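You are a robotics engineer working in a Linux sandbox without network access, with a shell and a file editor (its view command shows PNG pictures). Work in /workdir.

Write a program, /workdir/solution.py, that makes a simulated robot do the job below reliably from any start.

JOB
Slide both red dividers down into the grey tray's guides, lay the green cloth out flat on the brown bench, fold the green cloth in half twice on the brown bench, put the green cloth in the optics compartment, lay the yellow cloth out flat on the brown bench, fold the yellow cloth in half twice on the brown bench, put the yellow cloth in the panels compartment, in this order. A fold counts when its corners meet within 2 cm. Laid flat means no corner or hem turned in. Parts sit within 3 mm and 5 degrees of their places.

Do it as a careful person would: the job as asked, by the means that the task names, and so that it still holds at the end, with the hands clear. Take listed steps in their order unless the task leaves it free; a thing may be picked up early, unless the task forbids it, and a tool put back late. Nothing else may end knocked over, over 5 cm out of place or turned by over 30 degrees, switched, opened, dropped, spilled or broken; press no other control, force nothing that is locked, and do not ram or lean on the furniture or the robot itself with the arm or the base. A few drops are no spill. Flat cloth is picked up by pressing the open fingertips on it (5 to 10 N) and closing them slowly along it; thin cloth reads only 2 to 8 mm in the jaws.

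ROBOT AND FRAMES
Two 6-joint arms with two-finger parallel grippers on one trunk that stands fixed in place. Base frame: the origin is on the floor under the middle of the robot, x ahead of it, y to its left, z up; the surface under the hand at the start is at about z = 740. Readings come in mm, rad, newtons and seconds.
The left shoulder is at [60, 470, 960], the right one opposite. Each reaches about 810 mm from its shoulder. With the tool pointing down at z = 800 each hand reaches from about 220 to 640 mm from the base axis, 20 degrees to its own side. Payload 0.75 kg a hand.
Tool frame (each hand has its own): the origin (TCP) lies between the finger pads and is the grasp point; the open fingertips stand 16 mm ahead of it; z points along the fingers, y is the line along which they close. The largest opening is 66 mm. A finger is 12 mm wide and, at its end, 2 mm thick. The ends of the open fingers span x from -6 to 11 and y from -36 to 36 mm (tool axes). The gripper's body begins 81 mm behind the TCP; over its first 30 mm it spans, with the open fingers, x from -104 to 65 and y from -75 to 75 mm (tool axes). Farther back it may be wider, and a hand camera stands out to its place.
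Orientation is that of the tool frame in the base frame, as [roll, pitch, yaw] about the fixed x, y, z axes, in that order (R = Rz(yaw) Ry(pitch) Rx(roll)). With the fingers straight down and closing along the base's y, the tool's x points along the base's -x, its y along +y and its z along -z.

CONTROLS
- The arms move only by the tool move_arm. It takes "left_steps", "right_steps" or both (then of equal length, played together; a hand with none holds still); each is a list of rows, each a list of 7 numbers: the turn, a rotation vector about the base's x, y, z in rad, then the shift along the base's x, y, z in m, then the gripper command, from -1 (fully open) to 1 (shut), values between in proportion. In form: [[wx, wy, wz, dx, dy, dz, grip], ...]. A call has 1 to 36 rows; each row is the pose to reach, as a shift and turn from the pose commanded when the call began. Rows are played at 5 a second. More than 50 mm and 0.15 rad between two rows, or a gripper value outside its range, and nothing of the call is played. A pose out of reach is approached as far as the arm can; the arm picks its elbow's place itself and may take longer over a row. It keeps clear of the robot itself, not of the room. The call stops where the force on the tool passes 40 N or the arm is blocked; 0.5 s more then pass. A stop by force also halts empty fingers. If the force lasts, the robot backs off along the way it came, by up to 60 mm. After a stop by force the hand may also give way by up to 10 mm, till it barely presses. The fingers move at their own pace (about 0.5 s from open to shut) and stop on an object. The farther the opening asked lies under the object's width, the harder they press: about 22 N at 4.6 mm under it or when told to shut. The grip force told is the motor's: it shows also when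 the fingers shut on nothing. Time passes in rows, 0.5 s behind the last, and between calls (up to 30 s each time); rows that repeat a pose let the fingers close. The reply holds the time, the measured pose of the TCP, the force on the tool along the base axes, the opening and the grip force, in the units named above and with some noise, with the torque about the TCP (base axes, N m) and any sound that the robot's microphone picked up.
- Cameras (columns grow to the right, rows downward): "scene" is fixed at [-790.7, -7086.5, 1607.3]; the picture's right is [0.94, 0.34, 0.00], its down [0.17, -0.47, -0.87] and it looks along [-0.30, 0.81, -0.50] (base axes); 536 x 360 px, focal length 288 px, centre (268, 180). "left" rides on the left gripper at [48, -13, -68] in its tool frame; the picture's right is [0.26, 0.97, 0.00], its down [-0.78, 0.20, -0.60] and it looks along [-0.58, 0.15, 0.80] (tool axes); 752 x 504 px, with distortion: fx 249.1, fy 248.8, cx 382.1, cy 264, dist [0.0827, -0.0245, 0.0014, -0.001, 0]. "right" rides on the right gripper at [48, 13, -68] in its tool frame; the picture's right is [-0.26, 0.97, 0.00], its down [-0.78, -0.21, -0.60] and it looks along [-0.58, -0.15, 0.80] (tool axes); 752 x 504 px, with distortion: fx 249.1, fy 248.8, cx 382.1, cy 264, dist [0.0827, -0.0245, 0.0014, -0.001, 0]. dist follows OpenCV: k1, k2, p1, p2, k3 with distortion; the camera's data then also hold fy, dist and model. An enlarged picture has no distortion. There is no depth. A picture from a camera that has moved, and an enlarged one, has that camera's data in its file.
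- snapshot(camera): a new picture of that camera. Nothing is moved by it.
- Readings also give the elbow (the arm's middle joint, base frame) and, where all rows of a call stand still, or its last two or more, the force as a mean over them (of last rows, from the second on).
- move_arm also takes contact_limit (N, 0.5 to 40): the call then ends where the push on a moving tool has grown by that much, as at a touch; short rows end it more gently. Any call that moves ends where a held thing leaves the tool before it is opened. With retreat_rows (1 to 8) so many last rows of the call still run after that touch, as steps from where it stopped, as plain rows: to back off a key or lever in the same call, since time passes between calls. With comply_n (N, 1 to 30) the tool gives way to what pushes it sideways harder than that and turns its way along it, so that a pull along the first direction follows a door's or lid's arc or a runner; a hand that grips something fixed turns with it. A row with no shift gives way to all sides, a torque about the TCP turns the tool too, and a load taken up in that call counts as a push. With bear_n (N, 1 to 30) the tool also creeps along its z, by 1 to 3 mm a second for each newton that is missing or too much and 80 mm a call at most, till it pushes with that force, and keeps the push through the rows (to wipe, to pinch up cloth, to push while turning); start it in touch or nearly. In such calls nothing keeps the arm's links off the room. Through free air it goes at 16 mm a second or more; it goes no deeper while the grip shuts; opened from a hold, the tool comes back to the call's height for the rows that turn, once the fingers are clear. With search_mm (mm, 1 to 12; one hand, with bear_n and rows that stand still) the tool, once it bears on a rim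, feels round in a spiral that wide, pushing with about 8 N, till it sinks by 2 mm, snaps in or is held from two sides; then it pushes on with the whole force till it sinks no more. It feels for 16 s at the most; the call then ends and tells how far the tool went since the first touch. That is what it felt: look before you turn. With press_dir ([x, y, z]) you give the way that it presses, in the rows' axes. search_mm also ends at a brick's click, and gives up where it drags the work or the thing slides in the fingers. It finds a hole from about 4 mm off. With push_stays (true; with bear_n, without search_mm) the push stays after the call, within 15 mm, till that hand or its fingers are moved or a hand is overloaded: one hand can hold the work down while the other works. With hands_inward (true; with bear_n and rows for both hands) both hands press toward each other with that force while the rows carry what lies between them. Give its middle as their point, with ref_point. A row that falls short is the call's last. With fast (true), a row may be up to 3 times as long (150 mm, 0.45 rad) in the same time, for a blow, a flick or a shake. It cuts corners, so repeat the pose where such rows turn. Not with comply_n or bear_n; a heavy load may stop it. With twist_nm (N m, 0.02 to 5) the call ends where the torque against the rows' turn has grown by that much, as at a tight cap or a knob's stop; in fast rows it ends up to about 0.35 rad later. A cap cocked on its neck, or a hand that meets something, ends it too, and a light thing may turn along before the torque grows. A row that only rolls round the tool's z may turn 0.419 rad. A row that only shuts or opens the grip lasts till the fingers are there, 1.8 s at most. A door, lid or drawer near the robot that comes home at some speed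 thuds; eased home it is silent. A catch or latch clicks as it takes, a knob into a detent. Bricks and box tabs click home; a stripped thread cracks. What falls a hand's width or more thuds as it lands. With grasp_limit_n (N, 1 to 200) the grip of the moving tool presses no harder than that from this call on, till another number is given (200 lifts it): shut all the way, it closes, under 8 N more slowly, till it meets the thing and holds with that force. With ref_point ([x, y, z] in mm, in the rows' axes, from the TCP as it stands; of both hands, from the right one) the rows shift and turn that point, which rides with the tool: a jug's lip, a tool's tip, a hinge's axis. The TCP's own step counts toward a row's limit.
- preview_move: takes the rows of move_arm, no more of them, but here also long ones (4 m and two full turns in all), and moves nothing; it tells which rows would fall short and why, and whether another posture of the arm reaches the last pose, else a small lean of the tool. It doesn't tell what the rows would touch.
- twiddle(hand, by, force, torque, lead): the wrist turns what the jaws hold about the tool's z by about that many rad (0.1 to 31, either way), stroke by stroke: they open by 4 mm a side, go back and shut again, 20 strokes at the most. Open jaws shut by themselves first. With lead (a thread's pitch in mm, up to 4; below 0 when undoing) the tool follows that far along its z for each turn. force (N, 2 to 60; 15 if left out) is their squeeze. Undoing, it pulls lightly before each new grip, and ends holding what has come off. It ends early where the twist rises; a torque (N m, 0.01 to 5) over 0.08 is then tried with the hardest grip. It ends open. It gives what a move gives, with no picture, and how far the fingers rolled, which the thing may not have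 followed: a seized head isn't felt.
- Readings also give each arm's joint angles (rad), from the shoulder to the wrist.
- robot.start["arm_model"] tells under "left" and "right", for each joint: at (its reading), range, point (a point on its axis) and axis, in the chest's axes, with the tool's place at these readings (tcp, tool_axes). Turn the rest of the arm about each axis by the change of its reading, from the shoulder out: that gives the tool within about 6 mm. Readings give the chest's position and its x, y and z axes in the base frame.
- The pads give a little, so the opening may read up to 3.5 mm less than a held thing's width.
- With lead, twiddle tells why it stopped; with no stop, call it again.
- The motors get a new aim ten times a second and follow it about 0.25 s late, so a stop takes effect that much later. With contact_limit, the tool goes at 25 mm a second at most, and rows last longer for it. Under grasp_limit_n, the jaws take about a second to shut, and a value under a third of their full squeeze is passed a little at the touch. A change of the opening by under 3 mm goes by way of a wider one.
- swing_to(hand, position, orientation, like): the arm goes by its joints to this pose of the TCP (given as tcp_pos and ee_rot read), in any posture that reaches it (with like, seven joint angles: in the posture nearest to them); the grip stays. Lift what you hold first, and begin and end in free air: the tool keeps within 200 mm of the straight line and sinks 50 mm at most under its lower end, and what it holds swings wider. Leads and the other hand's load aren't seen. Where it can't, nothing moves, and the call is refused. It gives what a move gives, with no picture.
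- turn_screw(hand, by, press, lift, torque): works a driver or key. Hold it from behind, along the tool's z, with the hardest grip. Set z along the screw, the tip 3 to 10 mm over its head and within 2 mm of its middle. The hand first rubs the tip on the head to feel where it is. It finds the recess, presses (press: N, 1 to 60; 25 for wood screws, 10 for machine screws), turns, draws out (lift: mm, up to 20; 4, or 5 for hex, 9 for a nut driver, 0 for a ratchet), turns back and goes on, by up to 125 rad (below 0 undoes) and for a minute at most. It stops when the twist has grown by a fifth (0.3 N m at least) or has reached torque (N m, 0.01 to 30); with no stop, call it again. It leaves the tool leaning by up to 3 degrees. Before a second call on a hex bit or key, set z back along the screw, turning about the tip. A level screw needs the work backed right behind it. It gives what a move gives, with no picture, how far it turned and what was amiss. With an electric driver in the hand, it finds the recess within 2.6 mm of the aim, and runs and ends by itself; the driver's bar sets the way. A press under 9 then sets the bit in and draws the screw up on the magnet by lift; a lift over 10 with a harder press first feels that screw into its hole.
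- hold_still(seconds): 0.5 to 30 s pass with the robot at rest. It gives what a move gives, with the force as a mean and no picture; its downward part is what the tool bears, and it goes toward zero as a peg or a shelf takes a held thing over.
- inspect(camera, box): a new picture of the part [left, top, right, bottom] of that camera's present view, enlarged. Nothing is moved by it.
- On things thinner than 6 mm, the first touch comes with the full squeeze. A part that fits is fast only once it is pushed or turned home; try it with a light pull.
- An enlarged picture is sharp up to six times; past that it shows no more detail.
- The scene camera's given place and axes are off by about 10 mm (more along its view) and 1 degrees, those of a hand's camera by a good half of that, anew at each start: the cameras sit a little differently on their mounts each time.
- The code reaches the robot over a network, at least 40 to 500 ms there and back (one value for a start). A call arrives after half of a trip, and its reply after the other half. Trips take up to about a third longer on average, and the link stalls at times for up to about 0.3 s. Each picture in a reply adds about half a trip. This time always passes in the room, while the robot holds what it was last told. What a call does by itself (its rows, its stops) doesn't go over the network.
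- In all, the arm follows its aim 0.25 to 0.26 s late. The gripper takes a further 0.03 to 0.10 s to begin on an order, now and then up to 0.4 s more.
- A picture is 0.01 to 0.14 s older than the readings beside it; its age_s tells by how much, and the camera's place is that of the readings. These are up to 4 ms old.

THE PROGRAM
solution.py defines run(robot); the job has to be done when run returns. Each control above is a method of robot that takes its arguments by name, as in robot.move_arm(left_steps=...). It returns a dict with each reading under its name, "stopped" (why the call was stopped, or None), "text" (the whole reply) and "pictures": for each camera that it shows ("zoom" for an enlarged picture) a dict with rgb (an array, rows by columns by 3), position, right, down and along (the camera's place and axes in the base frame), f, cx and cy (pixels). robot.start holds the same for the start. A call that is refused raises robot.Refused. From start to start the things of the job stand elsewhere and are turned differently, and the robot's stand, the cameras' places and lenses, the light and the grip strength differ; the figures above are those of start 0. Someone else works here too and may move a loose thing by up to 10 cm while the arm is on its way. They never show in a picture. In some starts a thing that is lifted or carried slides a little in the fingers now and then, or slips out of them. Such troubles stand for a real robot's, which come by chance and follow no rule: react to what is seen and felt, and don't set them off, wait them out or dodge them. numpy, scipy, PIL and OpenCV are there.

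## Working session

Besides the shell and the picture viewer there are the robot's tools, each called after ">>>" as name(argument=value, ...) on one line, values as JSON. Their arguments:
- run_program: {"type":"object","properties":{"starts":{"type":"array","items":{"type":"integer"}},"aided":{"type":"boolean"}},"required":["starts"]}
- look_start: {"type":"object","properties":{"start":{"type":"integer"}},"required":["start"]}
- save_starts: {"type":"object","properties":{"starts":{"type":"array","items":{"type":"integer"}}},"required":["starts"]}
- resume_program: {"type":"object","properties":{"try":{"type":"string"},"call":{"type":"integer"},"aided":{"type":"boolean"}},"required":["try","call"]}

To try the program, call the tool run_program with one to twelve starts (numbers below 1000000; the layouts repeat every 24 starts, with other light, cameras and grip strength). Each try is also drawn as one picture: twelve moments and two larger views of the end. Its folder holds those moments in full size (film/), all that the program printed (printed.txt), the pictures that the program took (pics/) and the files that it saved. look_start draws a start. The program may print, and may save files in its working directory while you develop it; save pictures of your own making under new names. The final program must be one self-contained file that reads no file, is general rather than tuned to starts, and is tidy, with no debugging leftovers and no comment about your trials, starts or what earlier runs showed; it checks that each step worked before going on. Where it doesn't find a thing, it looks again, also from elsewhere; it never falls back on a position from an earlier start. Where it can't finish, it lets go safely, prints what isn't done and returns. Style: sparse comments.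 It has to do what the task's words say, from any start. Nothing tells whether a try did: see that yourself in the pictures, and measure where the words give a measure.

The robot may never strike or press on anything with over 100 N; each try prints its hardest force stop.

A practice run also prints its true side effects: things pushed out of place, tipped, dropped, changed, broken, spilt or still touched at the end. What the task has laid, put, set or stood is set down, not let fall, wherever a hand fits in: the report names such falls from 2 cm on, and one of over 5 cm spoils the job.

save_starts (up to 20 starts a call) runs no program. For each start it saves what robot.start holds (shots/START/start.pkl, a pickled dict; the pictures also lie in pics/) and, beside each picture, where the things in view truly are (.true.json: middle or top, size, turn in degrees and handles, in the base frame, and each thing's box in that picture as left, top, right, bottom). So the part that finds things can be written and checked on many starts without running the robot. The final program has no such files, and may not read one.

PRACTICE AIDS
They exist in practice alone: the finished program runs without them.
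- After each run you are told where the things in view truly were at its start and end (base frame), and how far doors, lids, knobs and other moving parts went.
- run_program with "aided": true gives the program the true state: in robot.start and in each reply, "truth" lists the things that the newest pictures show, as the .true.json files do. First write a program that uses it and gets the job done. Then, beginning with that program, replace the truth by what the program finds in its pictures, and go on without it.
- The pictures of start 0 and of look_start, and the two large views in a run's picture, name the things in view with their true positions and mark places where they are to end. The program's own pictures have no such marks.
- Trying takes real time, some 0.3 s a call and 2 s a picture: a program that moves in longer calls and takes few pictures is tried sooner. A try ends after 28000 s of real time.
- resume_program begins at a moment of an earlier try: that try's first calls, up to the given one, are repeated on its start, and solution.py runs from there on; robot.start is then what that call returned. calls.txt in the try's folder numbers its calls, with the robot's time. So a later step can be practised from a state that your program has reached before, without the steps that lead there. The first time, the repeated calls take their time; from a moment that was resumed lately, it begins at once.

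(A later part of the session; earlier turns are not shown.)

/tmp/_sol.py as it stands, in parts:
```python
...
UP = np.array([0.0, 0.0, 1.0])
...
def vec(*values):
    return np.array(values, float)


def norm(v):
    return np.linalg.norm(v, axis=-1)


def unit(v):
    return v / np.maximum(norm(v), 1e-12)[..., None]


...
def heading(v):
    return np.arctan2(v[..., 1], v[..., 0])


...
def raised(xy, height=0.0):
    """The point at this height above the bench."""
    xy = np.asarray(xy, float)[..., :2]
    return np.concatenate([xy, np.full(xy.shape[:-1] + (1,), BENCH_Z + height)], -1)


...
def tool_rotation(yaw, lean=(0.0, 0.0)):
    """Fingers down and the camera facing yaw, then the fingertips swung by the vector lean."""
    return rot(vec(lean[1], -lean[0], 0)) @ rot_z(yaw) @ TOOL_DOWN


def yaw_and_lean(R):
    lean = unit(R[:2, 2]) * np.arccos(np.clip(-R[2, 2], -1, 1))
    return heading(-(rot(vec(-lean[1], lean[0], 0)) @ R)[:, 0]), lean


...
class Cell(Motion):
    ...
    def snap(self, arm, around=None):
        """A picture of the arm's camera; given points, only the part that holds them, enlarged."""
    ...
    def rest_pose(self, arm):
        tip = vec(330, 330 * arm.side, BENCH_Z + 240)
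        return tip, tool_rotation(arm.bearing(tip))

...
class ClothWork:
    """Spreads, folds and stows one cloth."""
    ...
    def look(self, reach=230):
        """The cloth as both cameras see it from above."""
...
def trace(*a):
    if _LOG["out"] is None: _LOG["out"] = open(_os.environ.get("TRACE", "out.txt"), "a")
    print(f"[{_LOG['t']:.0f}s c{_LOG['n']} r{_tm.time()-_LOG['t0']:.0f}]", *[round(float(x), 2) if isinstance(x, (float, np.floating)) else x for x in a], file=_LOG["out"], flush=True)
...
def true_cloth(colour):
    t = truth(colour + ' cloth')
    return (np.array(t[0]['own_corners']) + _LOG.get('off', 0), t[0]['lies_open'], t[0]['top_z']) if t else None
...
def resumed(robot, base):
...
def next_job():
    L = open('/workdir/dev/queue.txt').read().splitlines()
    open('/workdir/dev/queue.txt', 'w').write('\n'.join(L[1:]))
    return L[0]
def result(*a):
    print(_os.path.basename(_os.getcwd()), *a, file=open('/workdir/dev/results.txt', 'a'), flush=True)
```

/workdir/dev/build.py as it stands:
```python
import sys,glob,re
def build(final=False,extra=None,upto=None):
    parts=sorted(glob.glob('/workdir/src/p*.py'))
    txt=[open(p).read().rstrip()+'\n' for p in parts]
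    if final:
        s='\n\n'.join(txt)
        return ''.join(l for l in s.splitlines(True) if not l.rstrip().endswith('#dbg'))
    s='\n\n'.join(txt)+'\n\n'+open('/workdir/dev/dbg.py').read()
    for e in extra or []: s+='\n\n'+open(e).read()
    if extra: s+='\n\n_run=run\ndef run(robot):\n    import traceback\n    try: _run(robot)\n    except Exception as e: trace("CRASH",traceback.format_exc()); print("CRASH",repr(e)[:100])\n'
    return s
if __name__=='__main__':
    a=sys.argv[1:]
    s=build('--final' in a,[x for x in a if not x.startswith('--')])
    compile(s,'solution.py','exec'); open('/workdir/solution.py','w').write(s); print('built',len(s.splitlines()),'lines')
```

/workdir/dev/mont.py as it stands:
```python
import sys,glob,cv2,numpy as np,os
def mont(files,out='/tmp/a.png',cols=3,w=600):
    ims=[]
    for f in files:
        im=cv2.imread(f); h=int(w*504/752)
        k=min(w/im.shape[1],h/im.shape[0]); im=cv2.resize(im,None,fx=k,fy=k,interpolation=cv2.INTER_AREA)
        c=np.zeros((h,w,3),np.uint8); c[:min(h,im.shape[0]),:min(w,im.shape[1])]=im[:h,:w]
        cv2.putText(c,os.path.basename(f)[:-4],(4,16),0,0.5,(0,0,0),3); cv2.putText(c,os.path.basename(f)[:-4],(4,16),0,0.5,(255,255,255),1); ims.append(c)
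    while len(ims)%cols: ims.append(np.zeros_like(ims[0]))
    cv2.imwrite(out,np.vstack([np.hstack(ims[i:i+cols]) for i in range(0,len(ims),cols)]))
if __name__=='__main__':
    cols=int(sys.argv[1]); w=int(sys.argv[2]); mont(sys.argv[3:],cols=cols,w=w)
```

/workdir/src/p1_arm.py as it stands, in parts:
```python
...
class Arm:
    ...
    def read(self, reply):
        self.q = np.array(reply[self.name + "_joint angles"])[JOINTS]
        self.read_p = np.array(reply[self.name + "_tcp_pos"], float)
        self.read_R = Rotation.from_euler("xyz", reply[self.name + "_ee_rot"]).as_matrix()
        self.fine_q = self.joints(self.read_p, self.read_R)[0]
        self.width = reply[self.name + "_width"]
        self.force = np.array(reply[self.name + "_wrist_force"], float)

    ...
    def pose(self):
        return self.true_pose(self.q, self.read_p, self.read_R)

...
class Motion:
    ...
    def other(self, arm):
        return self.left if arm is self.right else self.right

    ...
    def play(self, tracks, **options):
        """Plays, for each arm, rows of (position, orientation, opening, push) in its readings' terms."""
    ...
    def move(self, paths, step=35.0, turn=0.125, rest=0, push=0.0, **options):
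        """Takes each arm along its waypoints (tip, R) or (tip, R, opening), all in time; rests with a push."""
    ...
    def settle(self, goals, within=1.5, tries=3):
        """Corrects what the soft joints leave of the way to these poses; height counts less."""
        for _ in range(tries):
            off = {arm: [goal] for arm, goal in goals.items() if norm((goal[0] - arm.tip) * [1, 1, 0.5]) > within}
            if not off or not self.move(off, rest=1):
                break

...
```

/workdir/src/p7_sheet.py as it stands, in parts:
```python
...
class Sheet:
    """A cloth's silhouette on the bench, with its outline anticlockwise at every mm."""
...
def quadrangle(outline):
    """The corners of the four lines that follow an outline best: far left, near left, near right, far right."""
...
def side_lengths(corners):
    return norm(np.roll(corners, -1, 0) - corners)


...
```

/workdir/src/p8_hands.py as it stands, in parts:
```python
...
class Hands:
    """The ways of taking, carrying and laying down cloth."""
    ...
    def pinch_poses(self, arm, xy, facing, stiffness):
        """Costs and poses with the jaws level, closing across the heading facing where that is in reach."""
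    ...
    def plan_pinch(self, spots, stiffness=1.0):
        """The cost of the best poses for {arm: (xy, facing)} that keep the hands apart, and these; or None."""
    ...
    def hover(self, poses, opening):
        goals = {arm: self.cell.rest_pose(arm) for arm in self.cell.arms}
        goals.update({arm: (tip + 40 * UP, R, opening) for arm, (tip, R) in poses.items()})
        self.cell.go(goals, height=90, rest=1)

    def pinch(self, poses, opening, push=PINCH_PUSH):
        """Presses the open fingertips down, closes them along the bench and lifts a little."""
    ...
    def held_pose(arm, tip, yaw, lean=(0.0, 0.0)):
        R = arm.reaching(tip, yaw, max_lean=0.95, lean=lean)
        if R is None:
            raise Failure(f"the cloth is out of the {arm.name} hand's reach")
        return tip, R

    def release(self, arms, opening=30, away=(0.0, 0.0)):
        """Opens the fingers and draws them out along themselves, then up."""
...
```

```bash
cd /workdir && cat src/p6_insert.py; ls runs; ls runs/018_start0 | head -50
```

```text
CARRY_HEIGHT = 57.0
GUIDE_HEIGHT = 29.0
ROUNDS = 8
# Steps into the guides: shift along, and place and depth of the leading lower edge; roll.
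ENTRY = [(0, -4, 5, 0.27), (3.5, -4, 5.5, 0.27), (-3.5, -3.5, 6, 0.27), (0, -2, 6.5, 0.27), (0, 3.5, 9, 0.27),
         (0, 2, 13, 0.1), (0, 0, 16, 0)]


def in_hand(box, pose):
    return Box((box.centre - pose[0]) @ pose[1], pose[1].T @ box.R, box.half)


def in_world(held, pose):
    return Box(pose[0] + pose[1] @ held.centre, pose[1] @ held.R, held.half)


def hand_for(held, box):
    """The hand's pose that puts the held thing where this box is."""
    R = box.R @ held.R.T
    return box.centre - R @ held.centre, R


def upright(xy, yaw, foot=0.0):
    return Box(raised(xy, foot + DIVIDER_HALF[2]), rot_z(yaw), DIVIDER_HALF)


def ends(box):
    return box.centre + np.outer([1, -1], box.R[:, 0]) * DIVIDER_HALF[0]


def gap_to(box, other):
    return min(norm(ends(box) - ends(other)).max(), norm(ends(box) - ends(other)[::-1]).max())


def in_guides(box, slot, height=2.5):
    """Whether a divider stands in this slot with neither end more than this above its seat."""
    along, aside, above = np.abs(slot.local(ends(box))).max(0)
    return stands(box) and along < DIVIDER_HALF[0] + 7 and aside < 8 and above < height


class DividerWork:
    def __init__(self, cell, views):
        self.cell, self.held = cell, None
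        self.take_stock(views)

    def slot(self, side):
        tray = self.cell.scene.tray
        return upright(tray.centre + side * SLOT_OFFSET * tray.R[:, 0], heading(tray.R[:, 1]), TRAY_FLOOR - BENCH_Z)

    def take_stock(self, views):
        self.views = views
        found = find_dividers(views, self.cell.scene.bench)
        self.loose = [box for box in found if self.cell.scene.tray.clearance(box.centre) > 0]
        self.empty = [1, -1]
        if len(self.loose) < 2:
            self.check_tray()

    def check_tray(self):
        """Looks into the tray from two sides and presses down what stands high in its guides."""
        cell, arm = self.cell, self.cell.right
        for attempt in range(4):
            views = cell.look_into_tray()
            sights = [(red_edges(view), view.p, view.R) for view in views]
            fitted = {side: fit_box(self.slot(side), sights, [1.5, 1.5, 10, 0.02, 0.08, 0.01],
                                    (0.06, 0.03, 0.015, 0.008, 0.004)) for side in (1, -1)}
            fitted = {side: box for side, (box, support) in fitted.items() if support.sum() > 40
                      and red_share(box, views) > 0.65 and in_guides(box, self.slot(side), GUIDE_HEIGHT - 3)}
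            trace("in tray", {side: self.slot(side).local(ends(box)) for side, box in fitted.items()}, [(t["centre"], t["tilt"]) for t in truth("divider")])  #dbg
            [trace_box(view, *fitted.values()) for view in views]  #dbg
            high = [box for side, box in fitted.items() if not in_guides(box, self.slot(side))]
            if not high or attempt == 3:
                break
            for box in high:
                self.press_down(arm, box)
        self.empty = [side for side in (1, -1) if side not in fitted or not in_guides(fitted[side], self.slot(side))]
        self.loose = [box for box in self.loose if cell.scene.tray.clearance(box.centre) > 0] + high
        if len(self.loose) < len(self.empty):
            self.loose += [box for box in find_dividers(views, cell.scene.bench) if cell.scene.tray.clearance(box.centre) <= 0
                           and all(norm(box.centre - other.centre) > 15 for other in fitted.values())]

    def press_down(self, arm, box):
        cell = self.cell
        spot = box.centre + (max(ends(box), key=lambda end: end[2]) - box.centre) * 0.7 + UP * DIVIDER_HALF[2]
        R = tool_rotation(arm.bearing(spot) + wrap(heading(box.R[:, 1]) - arm.bearing(spot), np.pi))
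        cell.go({arm: (spot + 12 * UP, R, 0)}, rest=1)
        cell.settle({arm: (spot + 8 * UP, R)})
        cell.move({arm: [(raised(spot, TRAY_FLOOR - BENCH_Z + 2 * DIVIDER_HALF[2] - 12), R)]}, step=4, rest=1)
        cell.move({arm: [(spot + 30 * UP, R)]}, step=15)

    def run(self):
        for _ in range(ROUNDS):
            try:
                if self.empty:
                    self.advance()
                    if not self.empty:
                        self.check_tray()
                if not self.empty:
                    return
            except Failure as failure:
                trace("FAIL", failure)  #dbg
                self.recover()
        raise Failure("the dividers aren't both in their guides")

    def recover(self):
        for arm in self.cell.arms:
            if self.held and arm.opening == 0 and arm.width > 7:
                box = in_world(self.held, arm.pose)
                if self.cell.scene.tray.clearance(box.centre) > 0 or box.corners()[:, 2].min() > TRAY_FLOOR + GUIDE_HEIGHT + 5:
                    self.cell.move({arm: [(raised(arm.tip, CARRY_HEIGHT + 25), arm.pose[1])]}, step=12)
                    with suppress(Failure):
                        self.set_aside(arm)
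        self.held = None
        self.cell.let_go()
        self.take_stock(self.cell.look_round())

    def advance(self):
        """Puts one divider in, or brings it to where the right hand can take it."""
        cell = self.cell
        for arm in (cell.right, cell.left):
            grips = [(grip[0], box) for box in self.loose if stands(box) for grip in [self.grip(arm, box)] if grip]
            if grips:
                break
        else:
            raise Failure("no divider can be taken")
        self.pick(arm, min(grips, key=lambda option: option[0])[1])
        if arm is cell.right:
            self.insert(arm, self.empty[0])
        else:
            self.set_aside(arm)

    def grip(self, arm, box):
        """Cost, tip and orientation of the plainest way to take a standing divider, or None."""
        axis, options = unit(box.R[:2, 0]), []
        others = [other for other in self.loose if other is not box]
        if self.cell.scene.tray.clearance(box.centre) > -20:
            others.append(self.cell.scene.tray)
        for way in (axis, -axis):
            for inset in (GRIP_INSET, 32, 68, 88, 18):
                tip = box.centre - np.r_[way, 0] * (DIVIDER_HALF[0] - inset) + UP * (DIVIDER_HALF[2] - GRIP_DEPTH)
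                fingers = tip[:2] + np.outer([-18, 18], across(way))
                room = min([other.clearance(fingers).min() for other in others] + [30])
                cost = abs(inset - GRIP_INSET) / 80 + max(0, 20 - room) / 8 + 2 * cloth_near(self.views, fingers)
                options += [(cost + abs(along) + 3 * abs(aside), tip, heading(way), along * way + aside * across(way))
                            for along in np.arange(-3, 4) * 0.15 for aside in np.arange(-3, 4) * 0.1
                            if abs(aside) < 0.25 or arm is self.cell.left]
        for cost, tip, yaw, lean in sorted(options, key=lambda option: option[0]):
            R = tool_rotation(yaw, lean)
            if arm.ease(tip + 70 * UP, R) > 0 and min(arm.ease(tip + h * UP, R, exact=True) for h in (0, 70)) > 0.2:
                return cost, tip, R
        return None

    def others(self):
        return self.loose + [self.slot(side) for side in (1, -1) if side not in self.empty]

    def refit(self, box, view, spread):
        found, support = fit_box(box, [(red_edges(view, self.others()), view.p, view.R)], spread,
                                 (0.12, 0.06, 0.03, 0.015, 0.008, 0.004))
        share = red_share(found, [view])
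        trace("refit", box.local(found.centre), np.degrees(rotvec(box.R.T @ found.R)), support, share)  #dbg
        trace_box(view, box, found)  #dbg
        if support.sum() < 30 or share < 0.45:
            raise Failure("the divider isn't where it should be")
        return found

    def pick(self, arm, box):
        cell = self.cell
        self.loose.remove(box)
        for _ in range(3):
            grip = self.grip(arm, box)
            if grip is None:
                raise Failure("the divider is out of reach")
            _, tip, R = grip
            cell.park(cell.other(arm))
            cell.go({arm: (tip + 50 * UP, R, 44)}, rest=1)
            before, box = box, self.refit(box, cell.snap(arm), [10, 10, 1.5, 0.01, 0.02, 0.1])
            if gap_to(before, box) < 8:
                break
        tip = box.centre + box.R[:, 0] * box.local(tip)[0] + UP * (DIVIDER_HALF[2] - GRIP_DEPTH)
        if not cell.move({arm: [(tip + 30 * UP, R, 34), (tip, R)]}, step=12, rest=1):
            raise Failure("the fingers met something over the divider")
        cell.set_opening({arm: 0}, rows=3)
        trace("grasp", arm.name, arm.width, arm.tip - tip, yaw_and_lean(R)[1], box.local(tip))  #dbg
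        if not 7 < arm.width < 16:
            raise Failure("the fingers missed the divider")
        held = in_hand(box, arm.pose)
        side, along = vec(0, np.sign(held.R[1, 1]), 0), unit(held.R[:, 0] * [1, 0, 1])
        self.held = Box(held.centre * [1, 0, 1], np.stack([along, side, np.cross(along, side)], 1), DIVIDER_HALF)
        lift = max(CARRY_HEIGHT + BENCH_Z - box.corners()[:, 2].min(), 20)
        cell.move({arm: [(tip + lift * UP, R)]}, step=14, rest=1)
        if self.check_hold(arm).corners()[:, 2].min() < BENCH_Z + 20:
            raise Failure("the divider didn't come up")

    def carry(self, arm, boxes, **options):
        return self.cell.move({arm: [hand_for(self.held, box) for box in boxes]}, rest=1, **options)

    def check_hold(self, arm, view=None):
        """Measures how the divider sits in the fingers, and gives its place."""
        if arm.width < 7:
            raise Failure("the divider slipped out")
        view = view or self.cell.snap(arm)
        seen = fit_held(in_world(self.held, arm.pose), arm.pose, [(red_edges(view, self.others()), view.p, view.R)])
        trace_box(view, in_world(self.held, arm.pose), seen)  #dbg
        if red_share(seen, [view]) < 0.45:
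            raise Failure("the divider has turned in the fingers")
        self.held = in_hand(seen, arm.pose)
        trace("held", self.held.centre, "world", seen.centre, np.degrees(rotvec(seen.R)), [(t["centre"], t["yaw"], t["tilt"]) for t in truth("divider")])  #dbg
        return seen

    def half_turn(self, arm, place):
        """No turn or a half turn of the place, whichever the hand takes better."""
        def merit(turn):
            tip, R = hand_for(self.held, place.moved(UP * CARRY_HEIGHT, turn))
            return 6 * min(arm.ease(tip, R), 0.6) - abs(arm.joints(tip - R @ TIP, R)[0][5] - arm.q[5]) / 2

        return max((0 * UP, np.pi * UP), key=merit)

    def insert(self, arm, side):
        cell = self.cell
        turn = self.half_turn(arm, self.slot(side))
        shifts = [0, 3, -3, 0, 5.5, -5.5]
        for _ in range(8):
            self.carry(arm, [self.slot(side).moved(UP * (CARRY_HEIGHT - 4), turn)], step=28)
            view = cell.snap(arm)
            self.check_hold(arm, view)
            if cell.scene.track_tray([view]) < 10 and shifts \
                    and self.enter(arm, self.slot(side).moved(shifts.pop(0) * self.slot(side).R[:, 0], turn)):
                break
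        else:
            raise Failure("the divider doesn't go into its guides")
        here = in_world(self.held, arm.pose)
        self.carry(arm, [upright(here.centre, heading(here.R[:, 0]), TRAY_FLOOR - BENCH_Z - 2)], step=5)
        self.release(arm)
        self.empty.remove(side)

    def enter(self, arm, slot):
        """Dips one lower edge into the guides, slides it up to their ribs and rights the divider."""
        inward = np.sign((arm.shoulder - slot.centre) @ slot.R[:, 1])
        edge = DIVIDER_HALF * [0, inward, -1]

        def place(along, aside, depth, roll):
            R = slot.R @ rot(vec(-inward * roll, 0, 0))
            return Box(slot.centre + slot.R @ (edge + [along, inward * aside, GUIDE_HEIGHT - depth]) - R @ edge, R, slot.half)

        over = place(0, ENTRY[0][1], -6, ENTRY[0][3])
        self.carry(arm, [over.moved(8 * UP), over], step=10, turn=0.08)
        self.cell.settle({arm: hand_for(self.held, over)}, within=1.3, tries=2)
        trace("over", over.local(in_world(self.held, arm.pose).centre))  #dbg
        free = self.carry(arm, [place(*step) for step in ENTRY], step=3.5, turn=0.05)
        trace("entered", slot.local(ends(in_world(self.held, arm.pose))), arm.force)  #dbg
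        if free and arm.width > 7 and in_guides(in_world(self.held, arm.pose), slot, GUIDE_HEIGHT - 8):
            return True
        self.cell.move({arm: [(arm.tip + 28 * UP, arm.pose[1])]}, step=10)
        return False

    def release(self, arm):
        self.cell.set_opening({arm: 28}, rows=2)
        self.cell.move({arm: [(arm.tip + 35 * UP, arm.pose[1]), (arm.tip + 75 * UP, arm.pose[1], 50)]}, step=18, rest=1)
        self.held = None

    def set_aside(self, arm):
        """Stands the held divider on a free place that both hands reach."""
        cell, options = self.cell, []
        for x in range(300, 561, 20):
            for y in range(-120, 121, 20):
                for yaw in np.arange(-3, 3) * np.pi / 3 + np.pi / 2:
                    points = vec(x, y) + np.outer(np.linspace(-90, 90, 7), direction(yaw))
                    room = min([other.clearance(points).min() for other in self.loose + [cell.scene.tray]]
                               + [-cell.scene.bench.clearance(points).max(), 45])
                    far = norm(points[2:5] - cell.right.shoulder[:2]).min()
                    options.append((max(far, 560) - 6 * room + 20 * abs(np.cos(yaw)), yaw, points))
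        for _, yaw, points in sorted(options, key=lambda option: option[0]):
            place = upright(points[3], yaw)
            if min(arm.ease(*hand_for(self.held, place.moved(UP * h))) for h in (0, CARRY_HEIGHT)) > 0.3 \
                    and not cloth_near(self.views, points):
                break
        else:
            raise Failure("there is no place for the divider")
        self.carry(arm, [place.moved(UP * CARRY_HEIGHT)], step=28)
        self.check_hold(arm)
        self.carry(arm, [place.moved(UP * 10)], step=15)
        self.carry(arm, [place.moved(-UP * 2)], step=4)
        self.release(arm)
        self.loose.append(self.refit(place, cell.snap(arm), [3, 3, 4, 0.03, 0.05, 0.03]))
002_start1
004_start0
005_start0
006_start0
006_start13
006_start3
006_start4
007_start0
007_start1
007_start11
007_start13
007_start2
007_start23
007_start3
007_start5
008_start0
008_start11
008_start13
008_start16
008_start2
008_start22
009_start0
009_start16
009_start2
010_start16
011_start0
011_start16
011_start2
012_start16
012_start2
013_start0
013_start1
013_start14
013_start16
014_start0
014_start16
015_start0
015_start14
015_start16
015_start7
016_start0
016_start1
016_start14
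016_start2
016_start3
016_start4
017_start0
017_start2
017_start3
017_start4
017_start6
017_start9
018_start0
018_start1
018_start2
018_start3
018_start4
018_start5
019_start0
020_start0
021_start0
022_start0
023_start0
024_start0
025_start0
calls.txt
d_0030_box.jpg
d_0034_box.jpg
d_0036_box.jpg
d_0045_box.jpg
d_0049_box.jpg
d_0051_box.jpg
d_0062_box.jpg
d_0066_sheet.jpg
d_0069_sheet.jpg
d_0080_sheet.jpg
d_0089_sheet.jpg
d_0104_sheet.jpg
d_0115_sheet.jpg
d_0126_sheet.jpg
d_0134_sheet.jpg
d_0142_sheet.jpg
d_0150_sheet.jpg
film
film.png
out.txt
pics
printed.txt
rec.pkl
solution.py
state.pkl
```

```bash
cd /workdir && cat > dev/x7.py <<'EOF'
def I(a): return np.rint(a).astype(int).tolist()
def tr(c,colour,order,arm=None):
    c.snap(arm or c.left); t=true_cloth(colour)
    if t is None: c.snap(c.right); t=true_cloth(colour)
    return t[0][order]-[0,0,740],t[1],t[2]-740
def halve(c,h,spots,way,half,start,P,tag,order):
    poses=h.plan_pinch(spots,3)[1]
    h.hover(poses,P['opening'])
    h.pinch(poses,P['opening'],P['push'])
    t=tr(c,'green',order); trace(tag,'pinched',I(t[0]),t[2],[a.width for a in poses])
    mid=np.mean([p[0][:2] for p in poses.values()],0)
    def at(xy,height,lean=0):
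        out={}
        for a,(tip,R) in poses.items():
            yaw,l=yaw_and_lean(R); out[a]=h.held_pose(a,raised(tip[:2]-mid+xy,height),yaw,l-way*lean)
        return out
    def go(steps,**o): c.move({a:[s[a] for s in steps] for a in poses},**o)
    H=half+P['clear']
    go([at(mid,H),at(start,H)],step=16,rest=2)
    t=tr(c,'green',order,c.right); trace(tag,'hanging',I(t[0]),t[2],[I(a.tip) for a in poses],[a.width for a in poses])
    L=P['lean']
    go([at(start+way*s,z,l) for s,z,l in [(18,half-18,0),(0.5*half+10,0.5*half,L/2),(half+5,25,L),(half+P['drag'],P['height'],L)]],step=P['speed'],rest=1)
    t=tr(c,'green',order); trace(tag,'laid',I(t[0]),t[2],[I(a.tip) for a in poses],[a.width for a in poses])
    h.release(list(poses),P['ro'])
    return start+way*(half/2+P['drag'])
def run(robot):
    job=next_job(); P=dict(base='018_start0',inset=14,opening=50,push=7,height=10,lean=0.4,ro=26,clear=12,drag=20,speed=12,two=1,share=0.5,op2=56); P.update(eval('dict('+job+')'))
    c=resumed(robot,P['base']); h=Hands(c)
    sh=Sheet([c.snap(a) for a in c.arms],'green',vec(430,20)); q=quadrangle(sh.outline)
    t=true_cloth('green')[0]; m=q.mean(0); order=np.argsort(heading(t[:,:2]-m)%(2*np.pi)); t=t[order]
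    trace('q',I(q),'true',I(t))
    way,along=unit(q[1]+q[2]-q[0]-q[3]),unit(q[3]+q[2]-q[0]-q[1])
    spots={c.left:((q[0]+q[1])/2+P['inset']*along,heading(along)),c.right:((q[2]+q[3])/2-P['inset']*along,heading(along))}
    g=ClothWork.__new__(ClothWork); g.cell,g.colour,g.hands=c,'green',h
    try: g.where=halve(c,h,spots,way,129,m-way*45,P,'F1',order)
    except Failure as f: c.snap(c.left); result(job,'MISS',f,[a.width for a in c.arms],c.stopped); return
    sh=g.look(190); q=quadrangle(sh.outline); t=true_cloth('green'); t3=t[0][order]
    r=['| F1',I(t3[[0,3]]-t3[1:3]),I(side_lengths(q)),t[1],t[2]-740]
    if P['two']:
        way=unit(q[3]+q[2]-q[0]-q[1]); m=q.mean(0); near,far=(q[1]+q[2])/2,(q[0]+q[3])/2
        P['opening']=P['op2']
        try: g.where=halve(c,h,{c.left:(near+P['share']*(far-near),heading(far-near))},way,129,m-way*65,P,'F2',order)
        except Failure as f: c.snap(c.left); result(job,*r,'MISS2',f,[a.width for a in c.arms],c.stopped); return
        sh=g.look(150); q=quadrangle(sh.outline); t=true_cloth('green'); t3=t[0][order]
        r+=['| F2',I(t3-t3.mean(0)),I(side_lengths(q)),t[1],t[2]-740]
    result(job,*r)
EOF
python3 dev/build.py dev/x7.py && printf 'opening=50\n' > dev/queue.txt
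```

```text
built 1948 lines
```

>>> resume_program(try="018_start0", call=102, aided=true)

```text
start 0: the program ran to its end; ended at 212 s after 13 calls; force stops 0; side effects: optics cloth is still touched; picture: runs/026_start0/film.png
truly, at the start (base frame, mm): divider middle [439.0, 32.0, 762.0], turned -54.0 degrees; divider middle [332.0, -16.0, 762.0], turned 86.0 degrees; green cloth middle [424.0, 390.0, 760.0], its own corners [[414.0, 370.0, 741.0], [377.0, 331.0, 744.0], [416.0, 279.0, 756.0], [491.0, 452.0, 741.0]], 30% lying open; brown bench top [635.0, 50.0, 740.0], turned -90.0 degrees; yellow cloth middle [626.0, 289.0, 758.0], its own corners [[574.0, 374.0, 743.0], [599.0, 297.0, 741.0], [616.0, 204.0, 741.0], [611.0, 346.0, 760.0]], 22% lying open; panels compartment top [639.0, -260.0, 744.0], turned -90.0 degrees; cloth tray middle [527.0, -260.0, 757.0], turned -90.0 degrees
truly, at the end (base frame, mm): divider middle [506.0, -260.0, 766.0], turned -90.0 degrees; divider middle [548.0, -259.0, 766.0], turned 90.0 degrees; green cloth middle [479.0, 4.0, 834.0], its own corners [[484.0, -133.0, 789.0], [499.0, 116.0, 778.0], [479.0, 141.0, 773.0], [453.0, -116.0, 777.0]], 13% lying open; brown bench top [635.0, 50.0, 740.0], turned -90.0 degrees; yellow cloth middle [626.0, 289.0, 758.0], its own corners [[574.0, 374.0, 743.0], [599.0, 297.0, 741.0], [616.0, 204.0, 741.0], [611.0, 346.0, 760.0]], 22% lying open; cloth tray middle [527.0, -260.0, 757.0], turned -90.0 degrees
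```

```bash
cd /workdir && tail -1 dev/results.txt; R=$(ls -d runs/026_*); cat $R/out.txt | sed -e 's/np.float64(\([^)]*\))/\1/g' -e 's/array(//g' | cut -c1-250; ls $R/pics; python3 dev/mont.py 3 600 $(ls $R/pics/*.png | tail -n 12)
```

```text
026_start0 opening=50 MISS the way is out of the left arm's reach [1.9, 1.9] None
[0s c2 r3] q [[559, 139], [303, 137], [304, -108], [557, -127]] true [[549, 133, 752], [304, 147, 750], [299, -105, 742], [554, -124, 748]]
[196s c6 r8] over [[-0.3, 0.7, 10.3], [0.2, 1.3, 12.5]]
[198s c7 r9] pressed [([0.3, 0.2, 2.1], [0.5, 0.6, 14.4], -0.1), ([0.4, 1.6, 2.0], [0.4, 0.2, 12.2], 0.0)]
[206s c8 r26] closed [([-2.5, -1.7, 2.2], [-2.4, 1.9, 11.5], -0.0, 4.1), ([2.7, 1.3, 2.1], [0.2, 0.2, 12.3], -0.0, 4.4)]
[208s c9 r29] pinch [('left', 1.9, [-0.56, -0.51, 11.95]), 90.0, 0.0), ('right', 1.9, [-3.04, -2.78,  8.69]), 90.0, 0.0)]
[208s c10 r30] F1 pinched [[536, 122, 12], [319, 145, 6], [320, -119, 1], [522, -135, 11]] 26.0 [1.9, 1.9]
[212s c12 r39] F1 hanging [[501, 117, 39], [481, 142, 32], [456, -115, 37], [483, -132, 49]] 163.0 [[479, 121, 888], [475, -105, 885]] [1.9, 1.9]
131_left.json
131_left.png
132_right.json
132_right.png
142_left.json
142_left.png
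144_right.json
144_right.png
145_left.json
145_left.png
```

View /tmp/a.png

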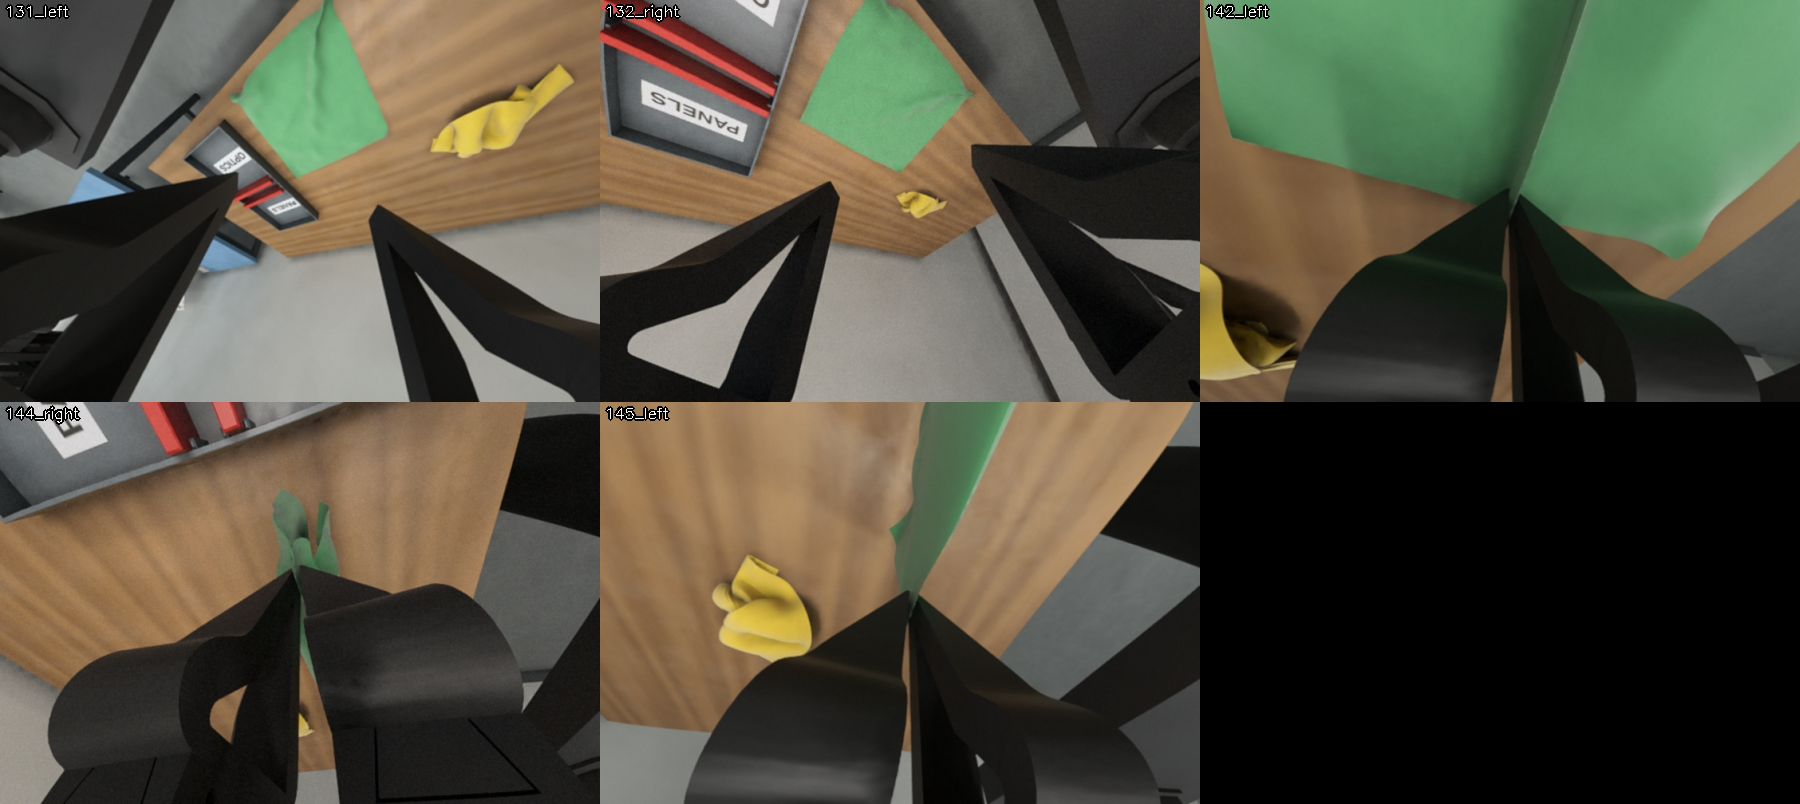

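```bash
cd /workdir && python3 - <<'EOF'
s=open('dev/x7.py').read()
s=s.replace("""    poses=h.plan_pinch(spots,3)[1]
""","""    poses=h.plan_pinch(spots,3)[1]
    if len(spots)==2:
        poses={a:(raised(xy),tool_rotation(heading(w),P['lean0']*w)) for a,(xy,f) in spots.items() for w in [unit(spots[c.other(a)][0]-xy)]}
""").replace("halve(c,h,spots,way,129,m-way*45","halve(c,h,spots,way,114,m-way*45").replace("way,129,m-way*65","way,114,m-way*65").replace("op2=56)","op2=56,lean0=0.25)")
open('dev/x7.py','w').write(s)
EOF
python3 dev/build.py dev/x7.py && printf 'opening=50\n' > dev/queue.txt
cat > dev/show.sh <<'EOF'
#!/bin/bash
cd /workdir; R=$(ls -d runs/* | tail -n 1); tail -1 dev/results.txt; sed -e 's/np.float64(\([^)]*\))/\1/g' -e 's/array(//g' -e 's/ r[0-9]*\]/]/' -e 's/, /,/g' -e 's/  */ /g' $R/out.txt | grep -E "${1:-.}" | cut -c1-220; python3 dev/mont.py ${3:-4} ${4:-470} $(ls $R/pics/*.png | tail -n ${2:-12})
EOF
chmod +x dev/show.sh
```

```text
built 1950 lines
```

>>> resume_program(try="018_start0", call=102, aided=true)

```text
start 0: the program ran to its end; ended at 247 s after 35 calls; force stops 0; side effects: none; picture: runs/027_start0/film.png
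truly, at the start (base frame, mm): divider middle [439.0, 32.0, 762.0], turned -54.0 degrees; divider middle [332.0, -16.0, 762.0], turned 86.0 degrees; green cloth middle [424.0, 390.0, 760.0], its own corners [[414.0, 370.0, 741.0], [377.0, 331.0, 744.0], [416.0, 279.0, 756.0], [491.0, 452.0, 741.0]], 30% lying open; brown bench top [635.0, 50.0, 740.0], turned -90.0 degrees; yellow cloth middle [626.0, 289.0, 758.0], its own corners [[574.0, 374.0, 743.0], [599.0, 297.0, 741.0], [616.0, 204.0, 741.0], [611.0, 346.0, 760.0]], 22% lying open; panels compartment top [639.0, -260.0, 744.0], turned -90.0 degrees; cloth tray middle [527.0, -260.0, 757.0], turned -90.0 degrees
truly, at the end (base frame, mm): divider middle [506.0, -260.0, 766.0], turned -90.0 degrees; divider middle [548.0, -259.0, 766.0], turned 90.0 degrees; green cloth middle [391.0, 4.0, 754.0], its own corners [[459.0, -13.0, 740.0], [482.0, -13.0, 750.0], [362.0, 141.0, 741.0], [368.0, -2.0, 741.0]], 29% lying open; brown bench top [635.0, 50.0, 740.0], turned -90.0 degrees; optics compartment top [415.0, -260.0, 744.0], turned -90.0 degrees; yellow cloth middle [626.0, 289.0, 758.0], its own corners [[574.0, 374.0, 743.0], [599.0, 297.0, 741.0], [616.0, 204.0, 741.0], [611.0, 346.0, 760.0]], 22% lying open; panels compartment top [639.0, -260.0, 744.0], turned -90.0 degrees; cloth tray middle [527.0, -260.0, 757.0], turned -90.0 degrees
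```

```bash
cd /workdir && dev/show.sh . 10
```

```text
027_start0 opening=50 | F1 [[-4, -25, 13], [35, -24, 17]] [133, 264, 106, 273] 0.47 23.0 | F2 [[64, -41, 7], [-56, 113, -2], [-50, -30, -2], [41, -41, -3]] [124, 136, 128, 217] 0.29 52.0
[0s c2] q [[559,139],[303,137],[304,-108],[557,-127]] true [[549,133,752],[304,147,750],[299,-105,742],[554,-124,748]]
[193s c5] over [[0.7,-0.0,11.6],[-0.6,-0.2,10.4]]
[194s c6] pressed [([0.3,0.2,3.5],[-0.4,-0.6,12.2],0.0),([-0.0,0.5,3.1],[-1.3,-2.1,8.8],-0.1)]
[203s c7] closed [([-0.8,-1.4,3.7],[-1.8,0.3,13.9],0.0,1.9),([2.3,1.8,3.4],[-0.4,-0.7,7.5],-0.3,1.9)]
[204s c8] pinch [('left',1.9,[-2.97, 1.29, 9.27]),-90.0,0.25),('right',1.9,[-0.97,-1.13,12.53]),90.0,0.25)]
[204s c9] F1 pinched [[534,130,12],[315,154,4],[302,-111,2],[526,-127,11]] 26.0 [1.9,1.9]
[208s c11] F1 hanging [[493,123,18],[482,150,14],[434,-108,1],[480,-125,27]] 143.0 [[478,122,871],[473,-104,869]] [1.9,1.9]
[212s c13] F1 laid [[452,128,14],[457,152,1],[407,-101,1],[441,-126,13]] 24.0 [[342,127,750],[342,-101,750]] [1.9,1.9]
[218s c18] look green area 0.491 sure 1.00 sides [133. 264. 106. 273.] gaps [5.2 3.8 1.5 1.1] [[461,151],[328,142],[343,-122],[449,-122]]
[218s c18] truth [[442,-125,18],[453,127,14],[457,152,1],[407,-101,1]] 0.47 23.0
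[225s c22] over [[-0.9,0.1,10.9]]
[226s c23] pressed [([-0.6,0.6,3.5],[0.3,-1.7,10.5],-0.3)]
[230s c24] closed [([1.3,1.7,3.5],[0.5,-1.0,9.5],-0.1,2.2)]
[232s c25] pinch [('left',2.2,[ 0.2 , 1.66,12. ]),2.0,0.15)]
[232s c26] F2 pinched [[459,99,15],[457,148,1],[406,-96,1],[449,-100,15]] 41.0 [2.2]
[235s c28] F2 hanging [[466,82,66],[385,146,1],[367,4,1],[462,53,33]] 160.0 [[396,76,867]] [2.2]
[239s c30] F2 laid [[476,-10,11],[360,133,1],[370,-8,1],[454,-14,1]] 57.0 [[396,-57,755]] [2.2]
[246s c35] look green area 0.273 sure 1.00 sides [124. 136. 128. 217.] gaps [14.9 8.8 34.1 6.7] [[340,144],[323,21],[392,-96],[490,-13]]
[246s c35] truth [[457,-12,0],[480,-12,10],[360,142,1],[366,-1,1]] 0.29 52.0
```

View /tmp/a.png

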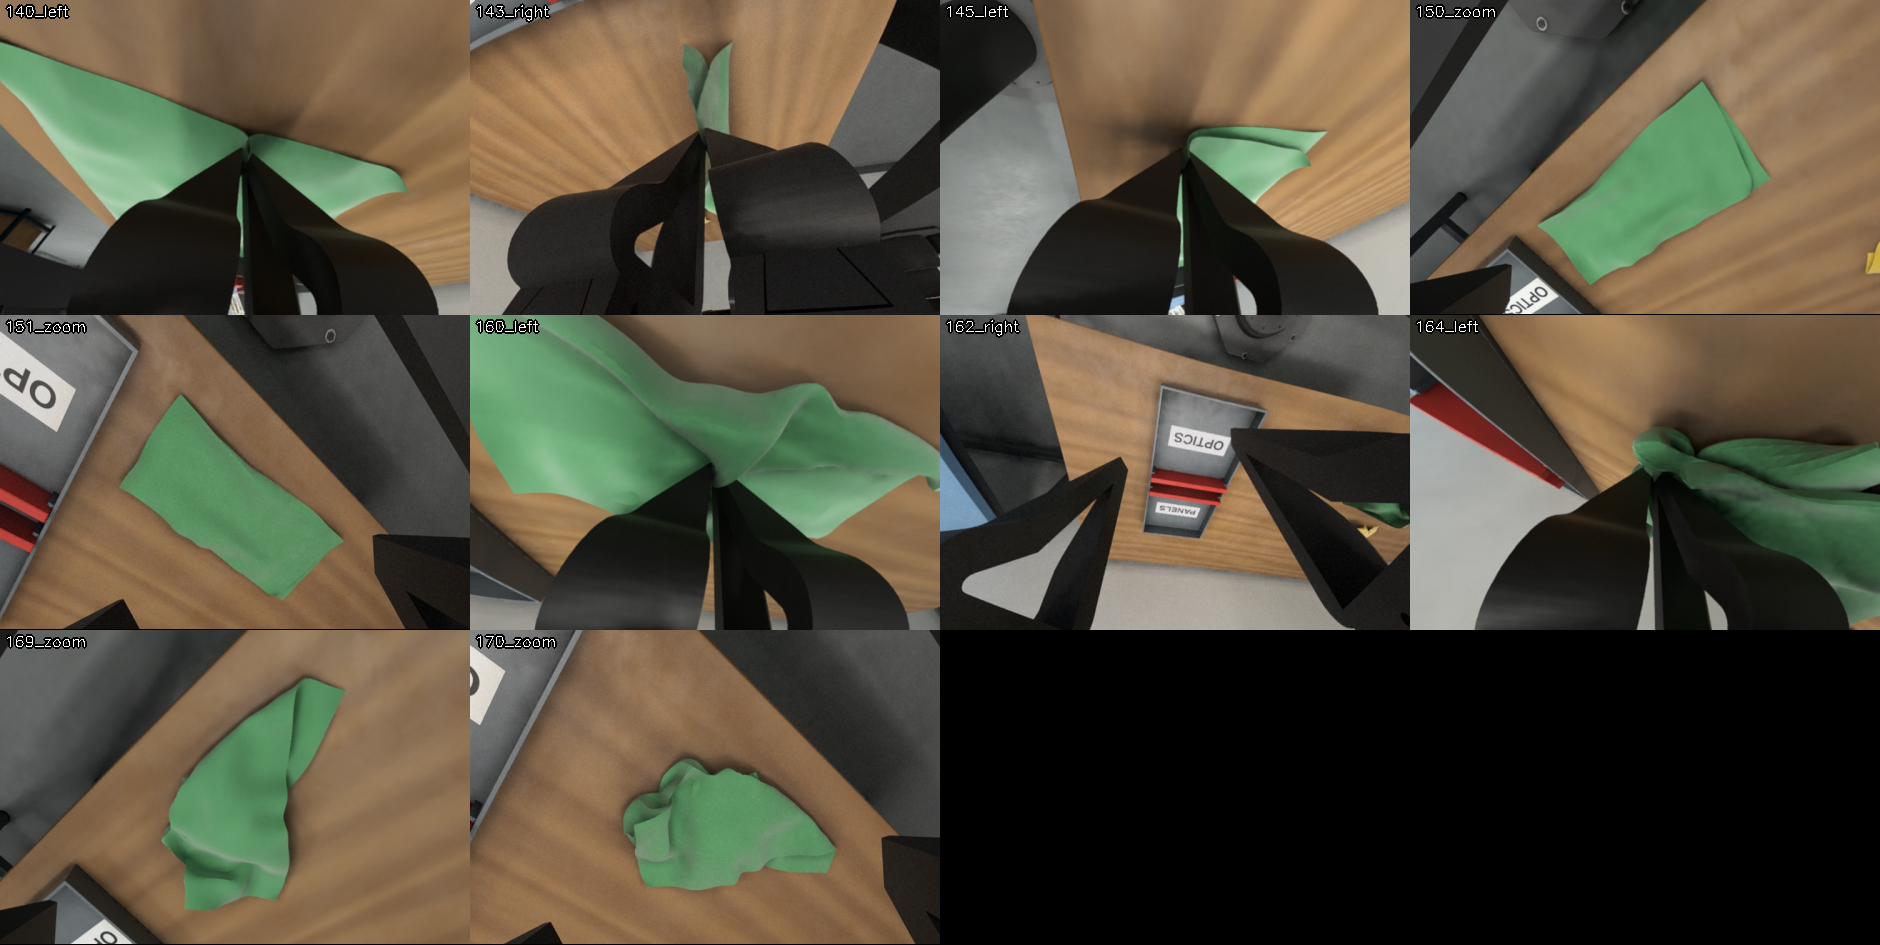

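```bash
cd /workdir && sed -n '116,124p' runs/027_start0/calls.txt | cut -c1-100; cat > dev/x8.py <<'EOF'
def I(a): return np.rint(a).astype(int).tolist()
def tr(c,colour,arm=None):
    c.snap(arm or c.left); t=true_cloth(colour)
    if t is None: c.snap(c.right); t=true_cloth(colour)
    return t[0]-[0,0,740]
def grab(c,h,specs,push,rows):
    # specs: arm -> (xy, outward unit, dict)
    poses={}
    for a,(xy,out,P) in specs.items():
        facing=heading(out)+P.get('slant',np.pi/2)
        _,tip,R=h.pinch_poses(a,xy-out*P['inside'],facing,4)[0]
        yaw,lean=yaw_and_lean(R); poses[a]=tip,tool_rotation(yaw,lean-out*P.get('tilt',0))
    ops={a:specs[a][2]['opening'] for a in specs}
    goals={a:c.rest_pose(a) for a in c.arms}; goals.update({a:(t+40*UP,R,ops[a]) for a,(t,R) in poses.items()}); c.go(goals,height=90,rest=1)
    over={a:(t+12*UP,R,ops[a]) for a,(t,R) in poses.items()}
    c.move({a:[p] for a,p in over.items()},step=14,rest=1); c.settle(over,within=1.3,tries=2)
    c.move({a:[(t+(2+5*norm(R[:2,2]))*UP,R)] for a,(t,R) in poses.items()},step=5,rest=2,push=push)
    trace('pressed',[((a.tip-poses[a][0]).round(1).tolist(),a.force.tolist(),np.degrees(a.pose[1][2,1]-poses[a][1][2,1]).round(1)) for a in poses])
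    for a in poses: c.snap(a)
    tracks={}
    for a,(xy,out,P) in specs.items():
        sh=np.r_[-out,0]*P.get('follow',0)*ops[a]/2
        tracks[a]=[(a.read_p+s*sh,a.read_R,ops[a]*(1-s),push) for s in np.r_[np.arange(1,rows+1)/rows,1,1]]
    c.play(tracks)
    trace('closed',[((a.tip-poses[a][0]).round(1).tolist(),a.force.tolist(),a.width) for a in poses])
    c.move({a:[(a.tip+16*UP,R),(a.tip+45*UP,R)] for a,(t,R) in poses.items()},step=8,rest=1)
    return poses
def run(robot):
    job=next_job(); P=dict(base='018_start0',push=7,rows=16); P.update(eval('dict('+job+')'))
    c=resumed(robot,P['base']); h=Hands(c)
    sh=Sheet([c.snap(a) for a in c.arms],'green',vec(400,20)); q=quadrangle(sh.outline); t0=true_cloth('green')[0]-[0,0,740]
    m=q.mean(0); specs={}
    for a,k in ((c.left,'L'),(c.right,'R')):
        if k not in P: continue
        p=P[k]; far,near=(q[0],q[1]) if a is c.left else (q[3],q[2]); out=a.side*unit(q[0]+q[1]-q[2]-q[3])
        if p['at']=='corner': xy,out=far,unit(out+unit(far-near))
        elif p['at']=='foldcorner': xy,out=near,unit(out-unit(far-near))
        elif p['at']=='open': xy,out=far-out*70,unit(far-near)
        elif p['at']=='fold': xy,out=near-out*70,-unit(far-near)
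        else: xy=near+p['at']*(far-near)
        specs[a]=xy,out,p
    grab(c,h,specs,P['push'],P['rows'])
    c.snap(c.left); t1=tr(c,'green',c.right)
    result(job,'| w',[a.width for a in specs],'moved',I(t1-t0),c.stopped)
EOF
python3 dev/build.py dev/x8.py && cat > dev/queue.txt <<'EOF'
L=dict(at=0.6,inside=14,opening=44,tilt=0.05,follow=1),R=dict(at=0.5,inside=14,opening=44,tilt=0.05,follow=0)
L=dict(at='corner',inside=26,opening=44,slant=0),R=dict(at='foldcorner',inside=18,opening=44,slant=0)
push=14,L=dict(at=0.6,inside=16,opening=50,slant=0),R=dict(at='fold',inside=10,opening=50,slant=0)
EOF
```

```text
116 214.1 s move_arm
117 215.7 s move_arm
118 218.3 s move_arm
119 218.4 s inspect
120 218.5 s inspect
121 221.7 s move_arm
122 223.1 s move_arm
123 224.1 s move_arm
124 225.1 s move_arm
built 1946 lines
```

>>> resume_program(try="027_start0", call=120, aided=true)

```text
start 0: the program ran to its end; ended at 232 s after 11 calls; force stops 0; side effects: optics cloth is still touched; picture: runs/028_start0/film.png
truly, at the start (base frame, mm): divider middle [439.0, 32.0, 762.0], turned -54.0 degrees; divider middle [332.0, -16.0, 762.0], turned 86.0 degrees; green cloth middle [424.0, 390.0, 760.0], its own corners [[414.0, 370.0, 741.0], [377.0, 331.0, 744.0], [416.0, 279.0, 756.0], [491.0, 452.0, 741.0]], 30% lying open; brown bench top [635.0, 50.0, 740.0], turned -90.0 degrees; yellow cloth middle [626.0, 289.0, 758.0], its own corners [[574.0, 374.0, 743.0], [599.0, 297.0, 741.0], [616.0, 204.0, 741.0], [611.0, 346.0, 760.0]], 22% lying open; panels compartment top [639.0, -260.0, 744.0], turned -90.0 degrees; cloth tray middle [527.0, -260.0, 757.0], turned -90.0 degrees
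truly, at the end (base frame, mm): divider middle [506.0, -260.0, 766.0], turned -90.0 degrees; divider middle [548.0, -259.0, 766.0], turned 90.0 degrees; green cloth middle [399.0, -1.0, 764.0], its own corners [[444.0, -105.0, 804.0], [449.0, 90.0, 797.0], [461.0, 114.0, 799.0], [397.0, -111.0, 743.0]], 39% lying open; optics compartment top [415.0, -260.0, 744.0], turned -90.0 degrees; yellow cloth middle [626.0, 289.0, 758.0], its own corners [[574.0, 374.0, 743.0], [599.0, 297.0, 741.0], [616.0, 204.0, 741.0], [611.0, 346.0, 760.0]], 22% lying open; cloth tray middle [527.0, -260.0, 757.0], turned -90.0 degrees
```

>>> resume_program(try="027_start0", call=120, aided=true)

```text
start 0: the program ran to its end; ended at 235 s after 13 calls; force stops 0; side effects: optics cloth is still touched; picture: runs/029_start0/film.png
truly, at the start (base frame, mm): divider middle [439.0, 32.0, 762.0], turned -54.0 degrees; divider middle [332.0, -16.0, 762.0], turned 86.0 degrees; green cloth middle [424.0, 390.0, 760.0], its own corners [[414.0, 370.0, 741.0], [377.0, 331.0, 744.0], [416.0, 279.0, 756.0], [491.0, 452.0, 741.0]], 30% lying open; brown bench top [635.0, 50.0, 740.0], turned -90.0 degrees; yellow cloth middle [626.0, 289.0, 758.0], its own corners [[574.0, 374.0, 743.0], [599.0, 297.0, 741.0], [616.0, 204.0, 741.0], [611.0, 346.0, 760.0]], 22% lying open; panels compartment top [639.0, -260.0, 744.0], turned -90.0 degrees; cloth tray middle [527.0, -260.0, 757.0], turned -90.0 degrees
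truly, at the end (base frame, mm): divider middle [506.0, -260.0, 766.0], turned -90.0 degrees; divider middle [548.0, -259.0, 766.0], turned 90.0 degrees; green cloth middle [401.0, 18.0, 752.0], its own corners [[445.0, -112.0, 744.0], [453.0, 135.0, 789.0], [458.0, 144.0, 795.0], [404.0, -85.0, 741.0]], 41% lying open; brown bench top [635.0, 50.0, 740.0], turned -90.0 degrees; optics compartment top [415.0, -260.0, 744.0], turned -90.0 degrees; yellow cloth middle [626.0, 289.0, 758.0], its own corners [[574.0, 374.0, 743.0], [599.0, 297.0, 741.0], [616.0, 204.0, 741.0], [611.0, 346.0, 760.0]], 22% lying open; cloth tray middle [527.0, -260.0, 757.0], turned -90.0 degrees
```

>>> resume_program(try="027_start0", call=120, aided=true)

```text
start 0: the program ran to its end; ended at 233 s after 11 calls; force stops 0; side effects: optics cloth is still touched; picture: runs/030_start0/film.png
truly, at the start (base frame, mm): divider middle [439.0, 32.0, 762.0], turned -54.0 degrees; divider middle [332.0, -16.0, 762.0], turned 86.0 degrees; green cloth middle [424.0, 390.0, 760.0], its own corners [[414.0, 370.0, 741.0], [377.0, 331.0, 744.0], [416.0, 279.0, 756.0], [491.0, 452.0, 741.0]], 30% lying open; brown bench top [635.0, 50.0, 740.0], turned -90.0 degrees; yellow cloth middle [626.0, 289.0, 758.0], its own corners [[574.0, 374.0, 743.0], [599.0, 297.0, 741.0], [616.0, 204.0, 741.0], [611.0, 346.0, 760.0]], 22% lying open; panels compartment top [639.0, -260.0, 744.0], turned -90.0 degrees; cloth tray middle [527.0, -260.0, 757.0], turned -90.0 degrees
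truly, at the end (base frame, mm): divider middle [506.0, -260.0, 766.0], turned -90.0 degrees; divider middle [548.0, -259.0, 766.0], turned 90.0 degrees; green cloth middle [386.0, 13.0, 769.0], its own corners [[403.0, -124.0, 741.0], [428.0, 124.0, 770.0], [409.0, 146.0, 756.0], [389.0, -96.0, 741.0]], 30% lying open; brown bench top [635.0, 50.0, 740.0], turned -90.0 degrees; yellow cloth middle [626.0, 289.0, 758.0], its own corners [[574.0, 374.0, 743.0], [599.0, 297.0, 741.0], [616.0, 204.0, 741.0], [611.0, 346.0, 760.0]], 22% lying open; cloth tray middle [527.0, -260.0, 757.0], turned -90.0 degrees
```

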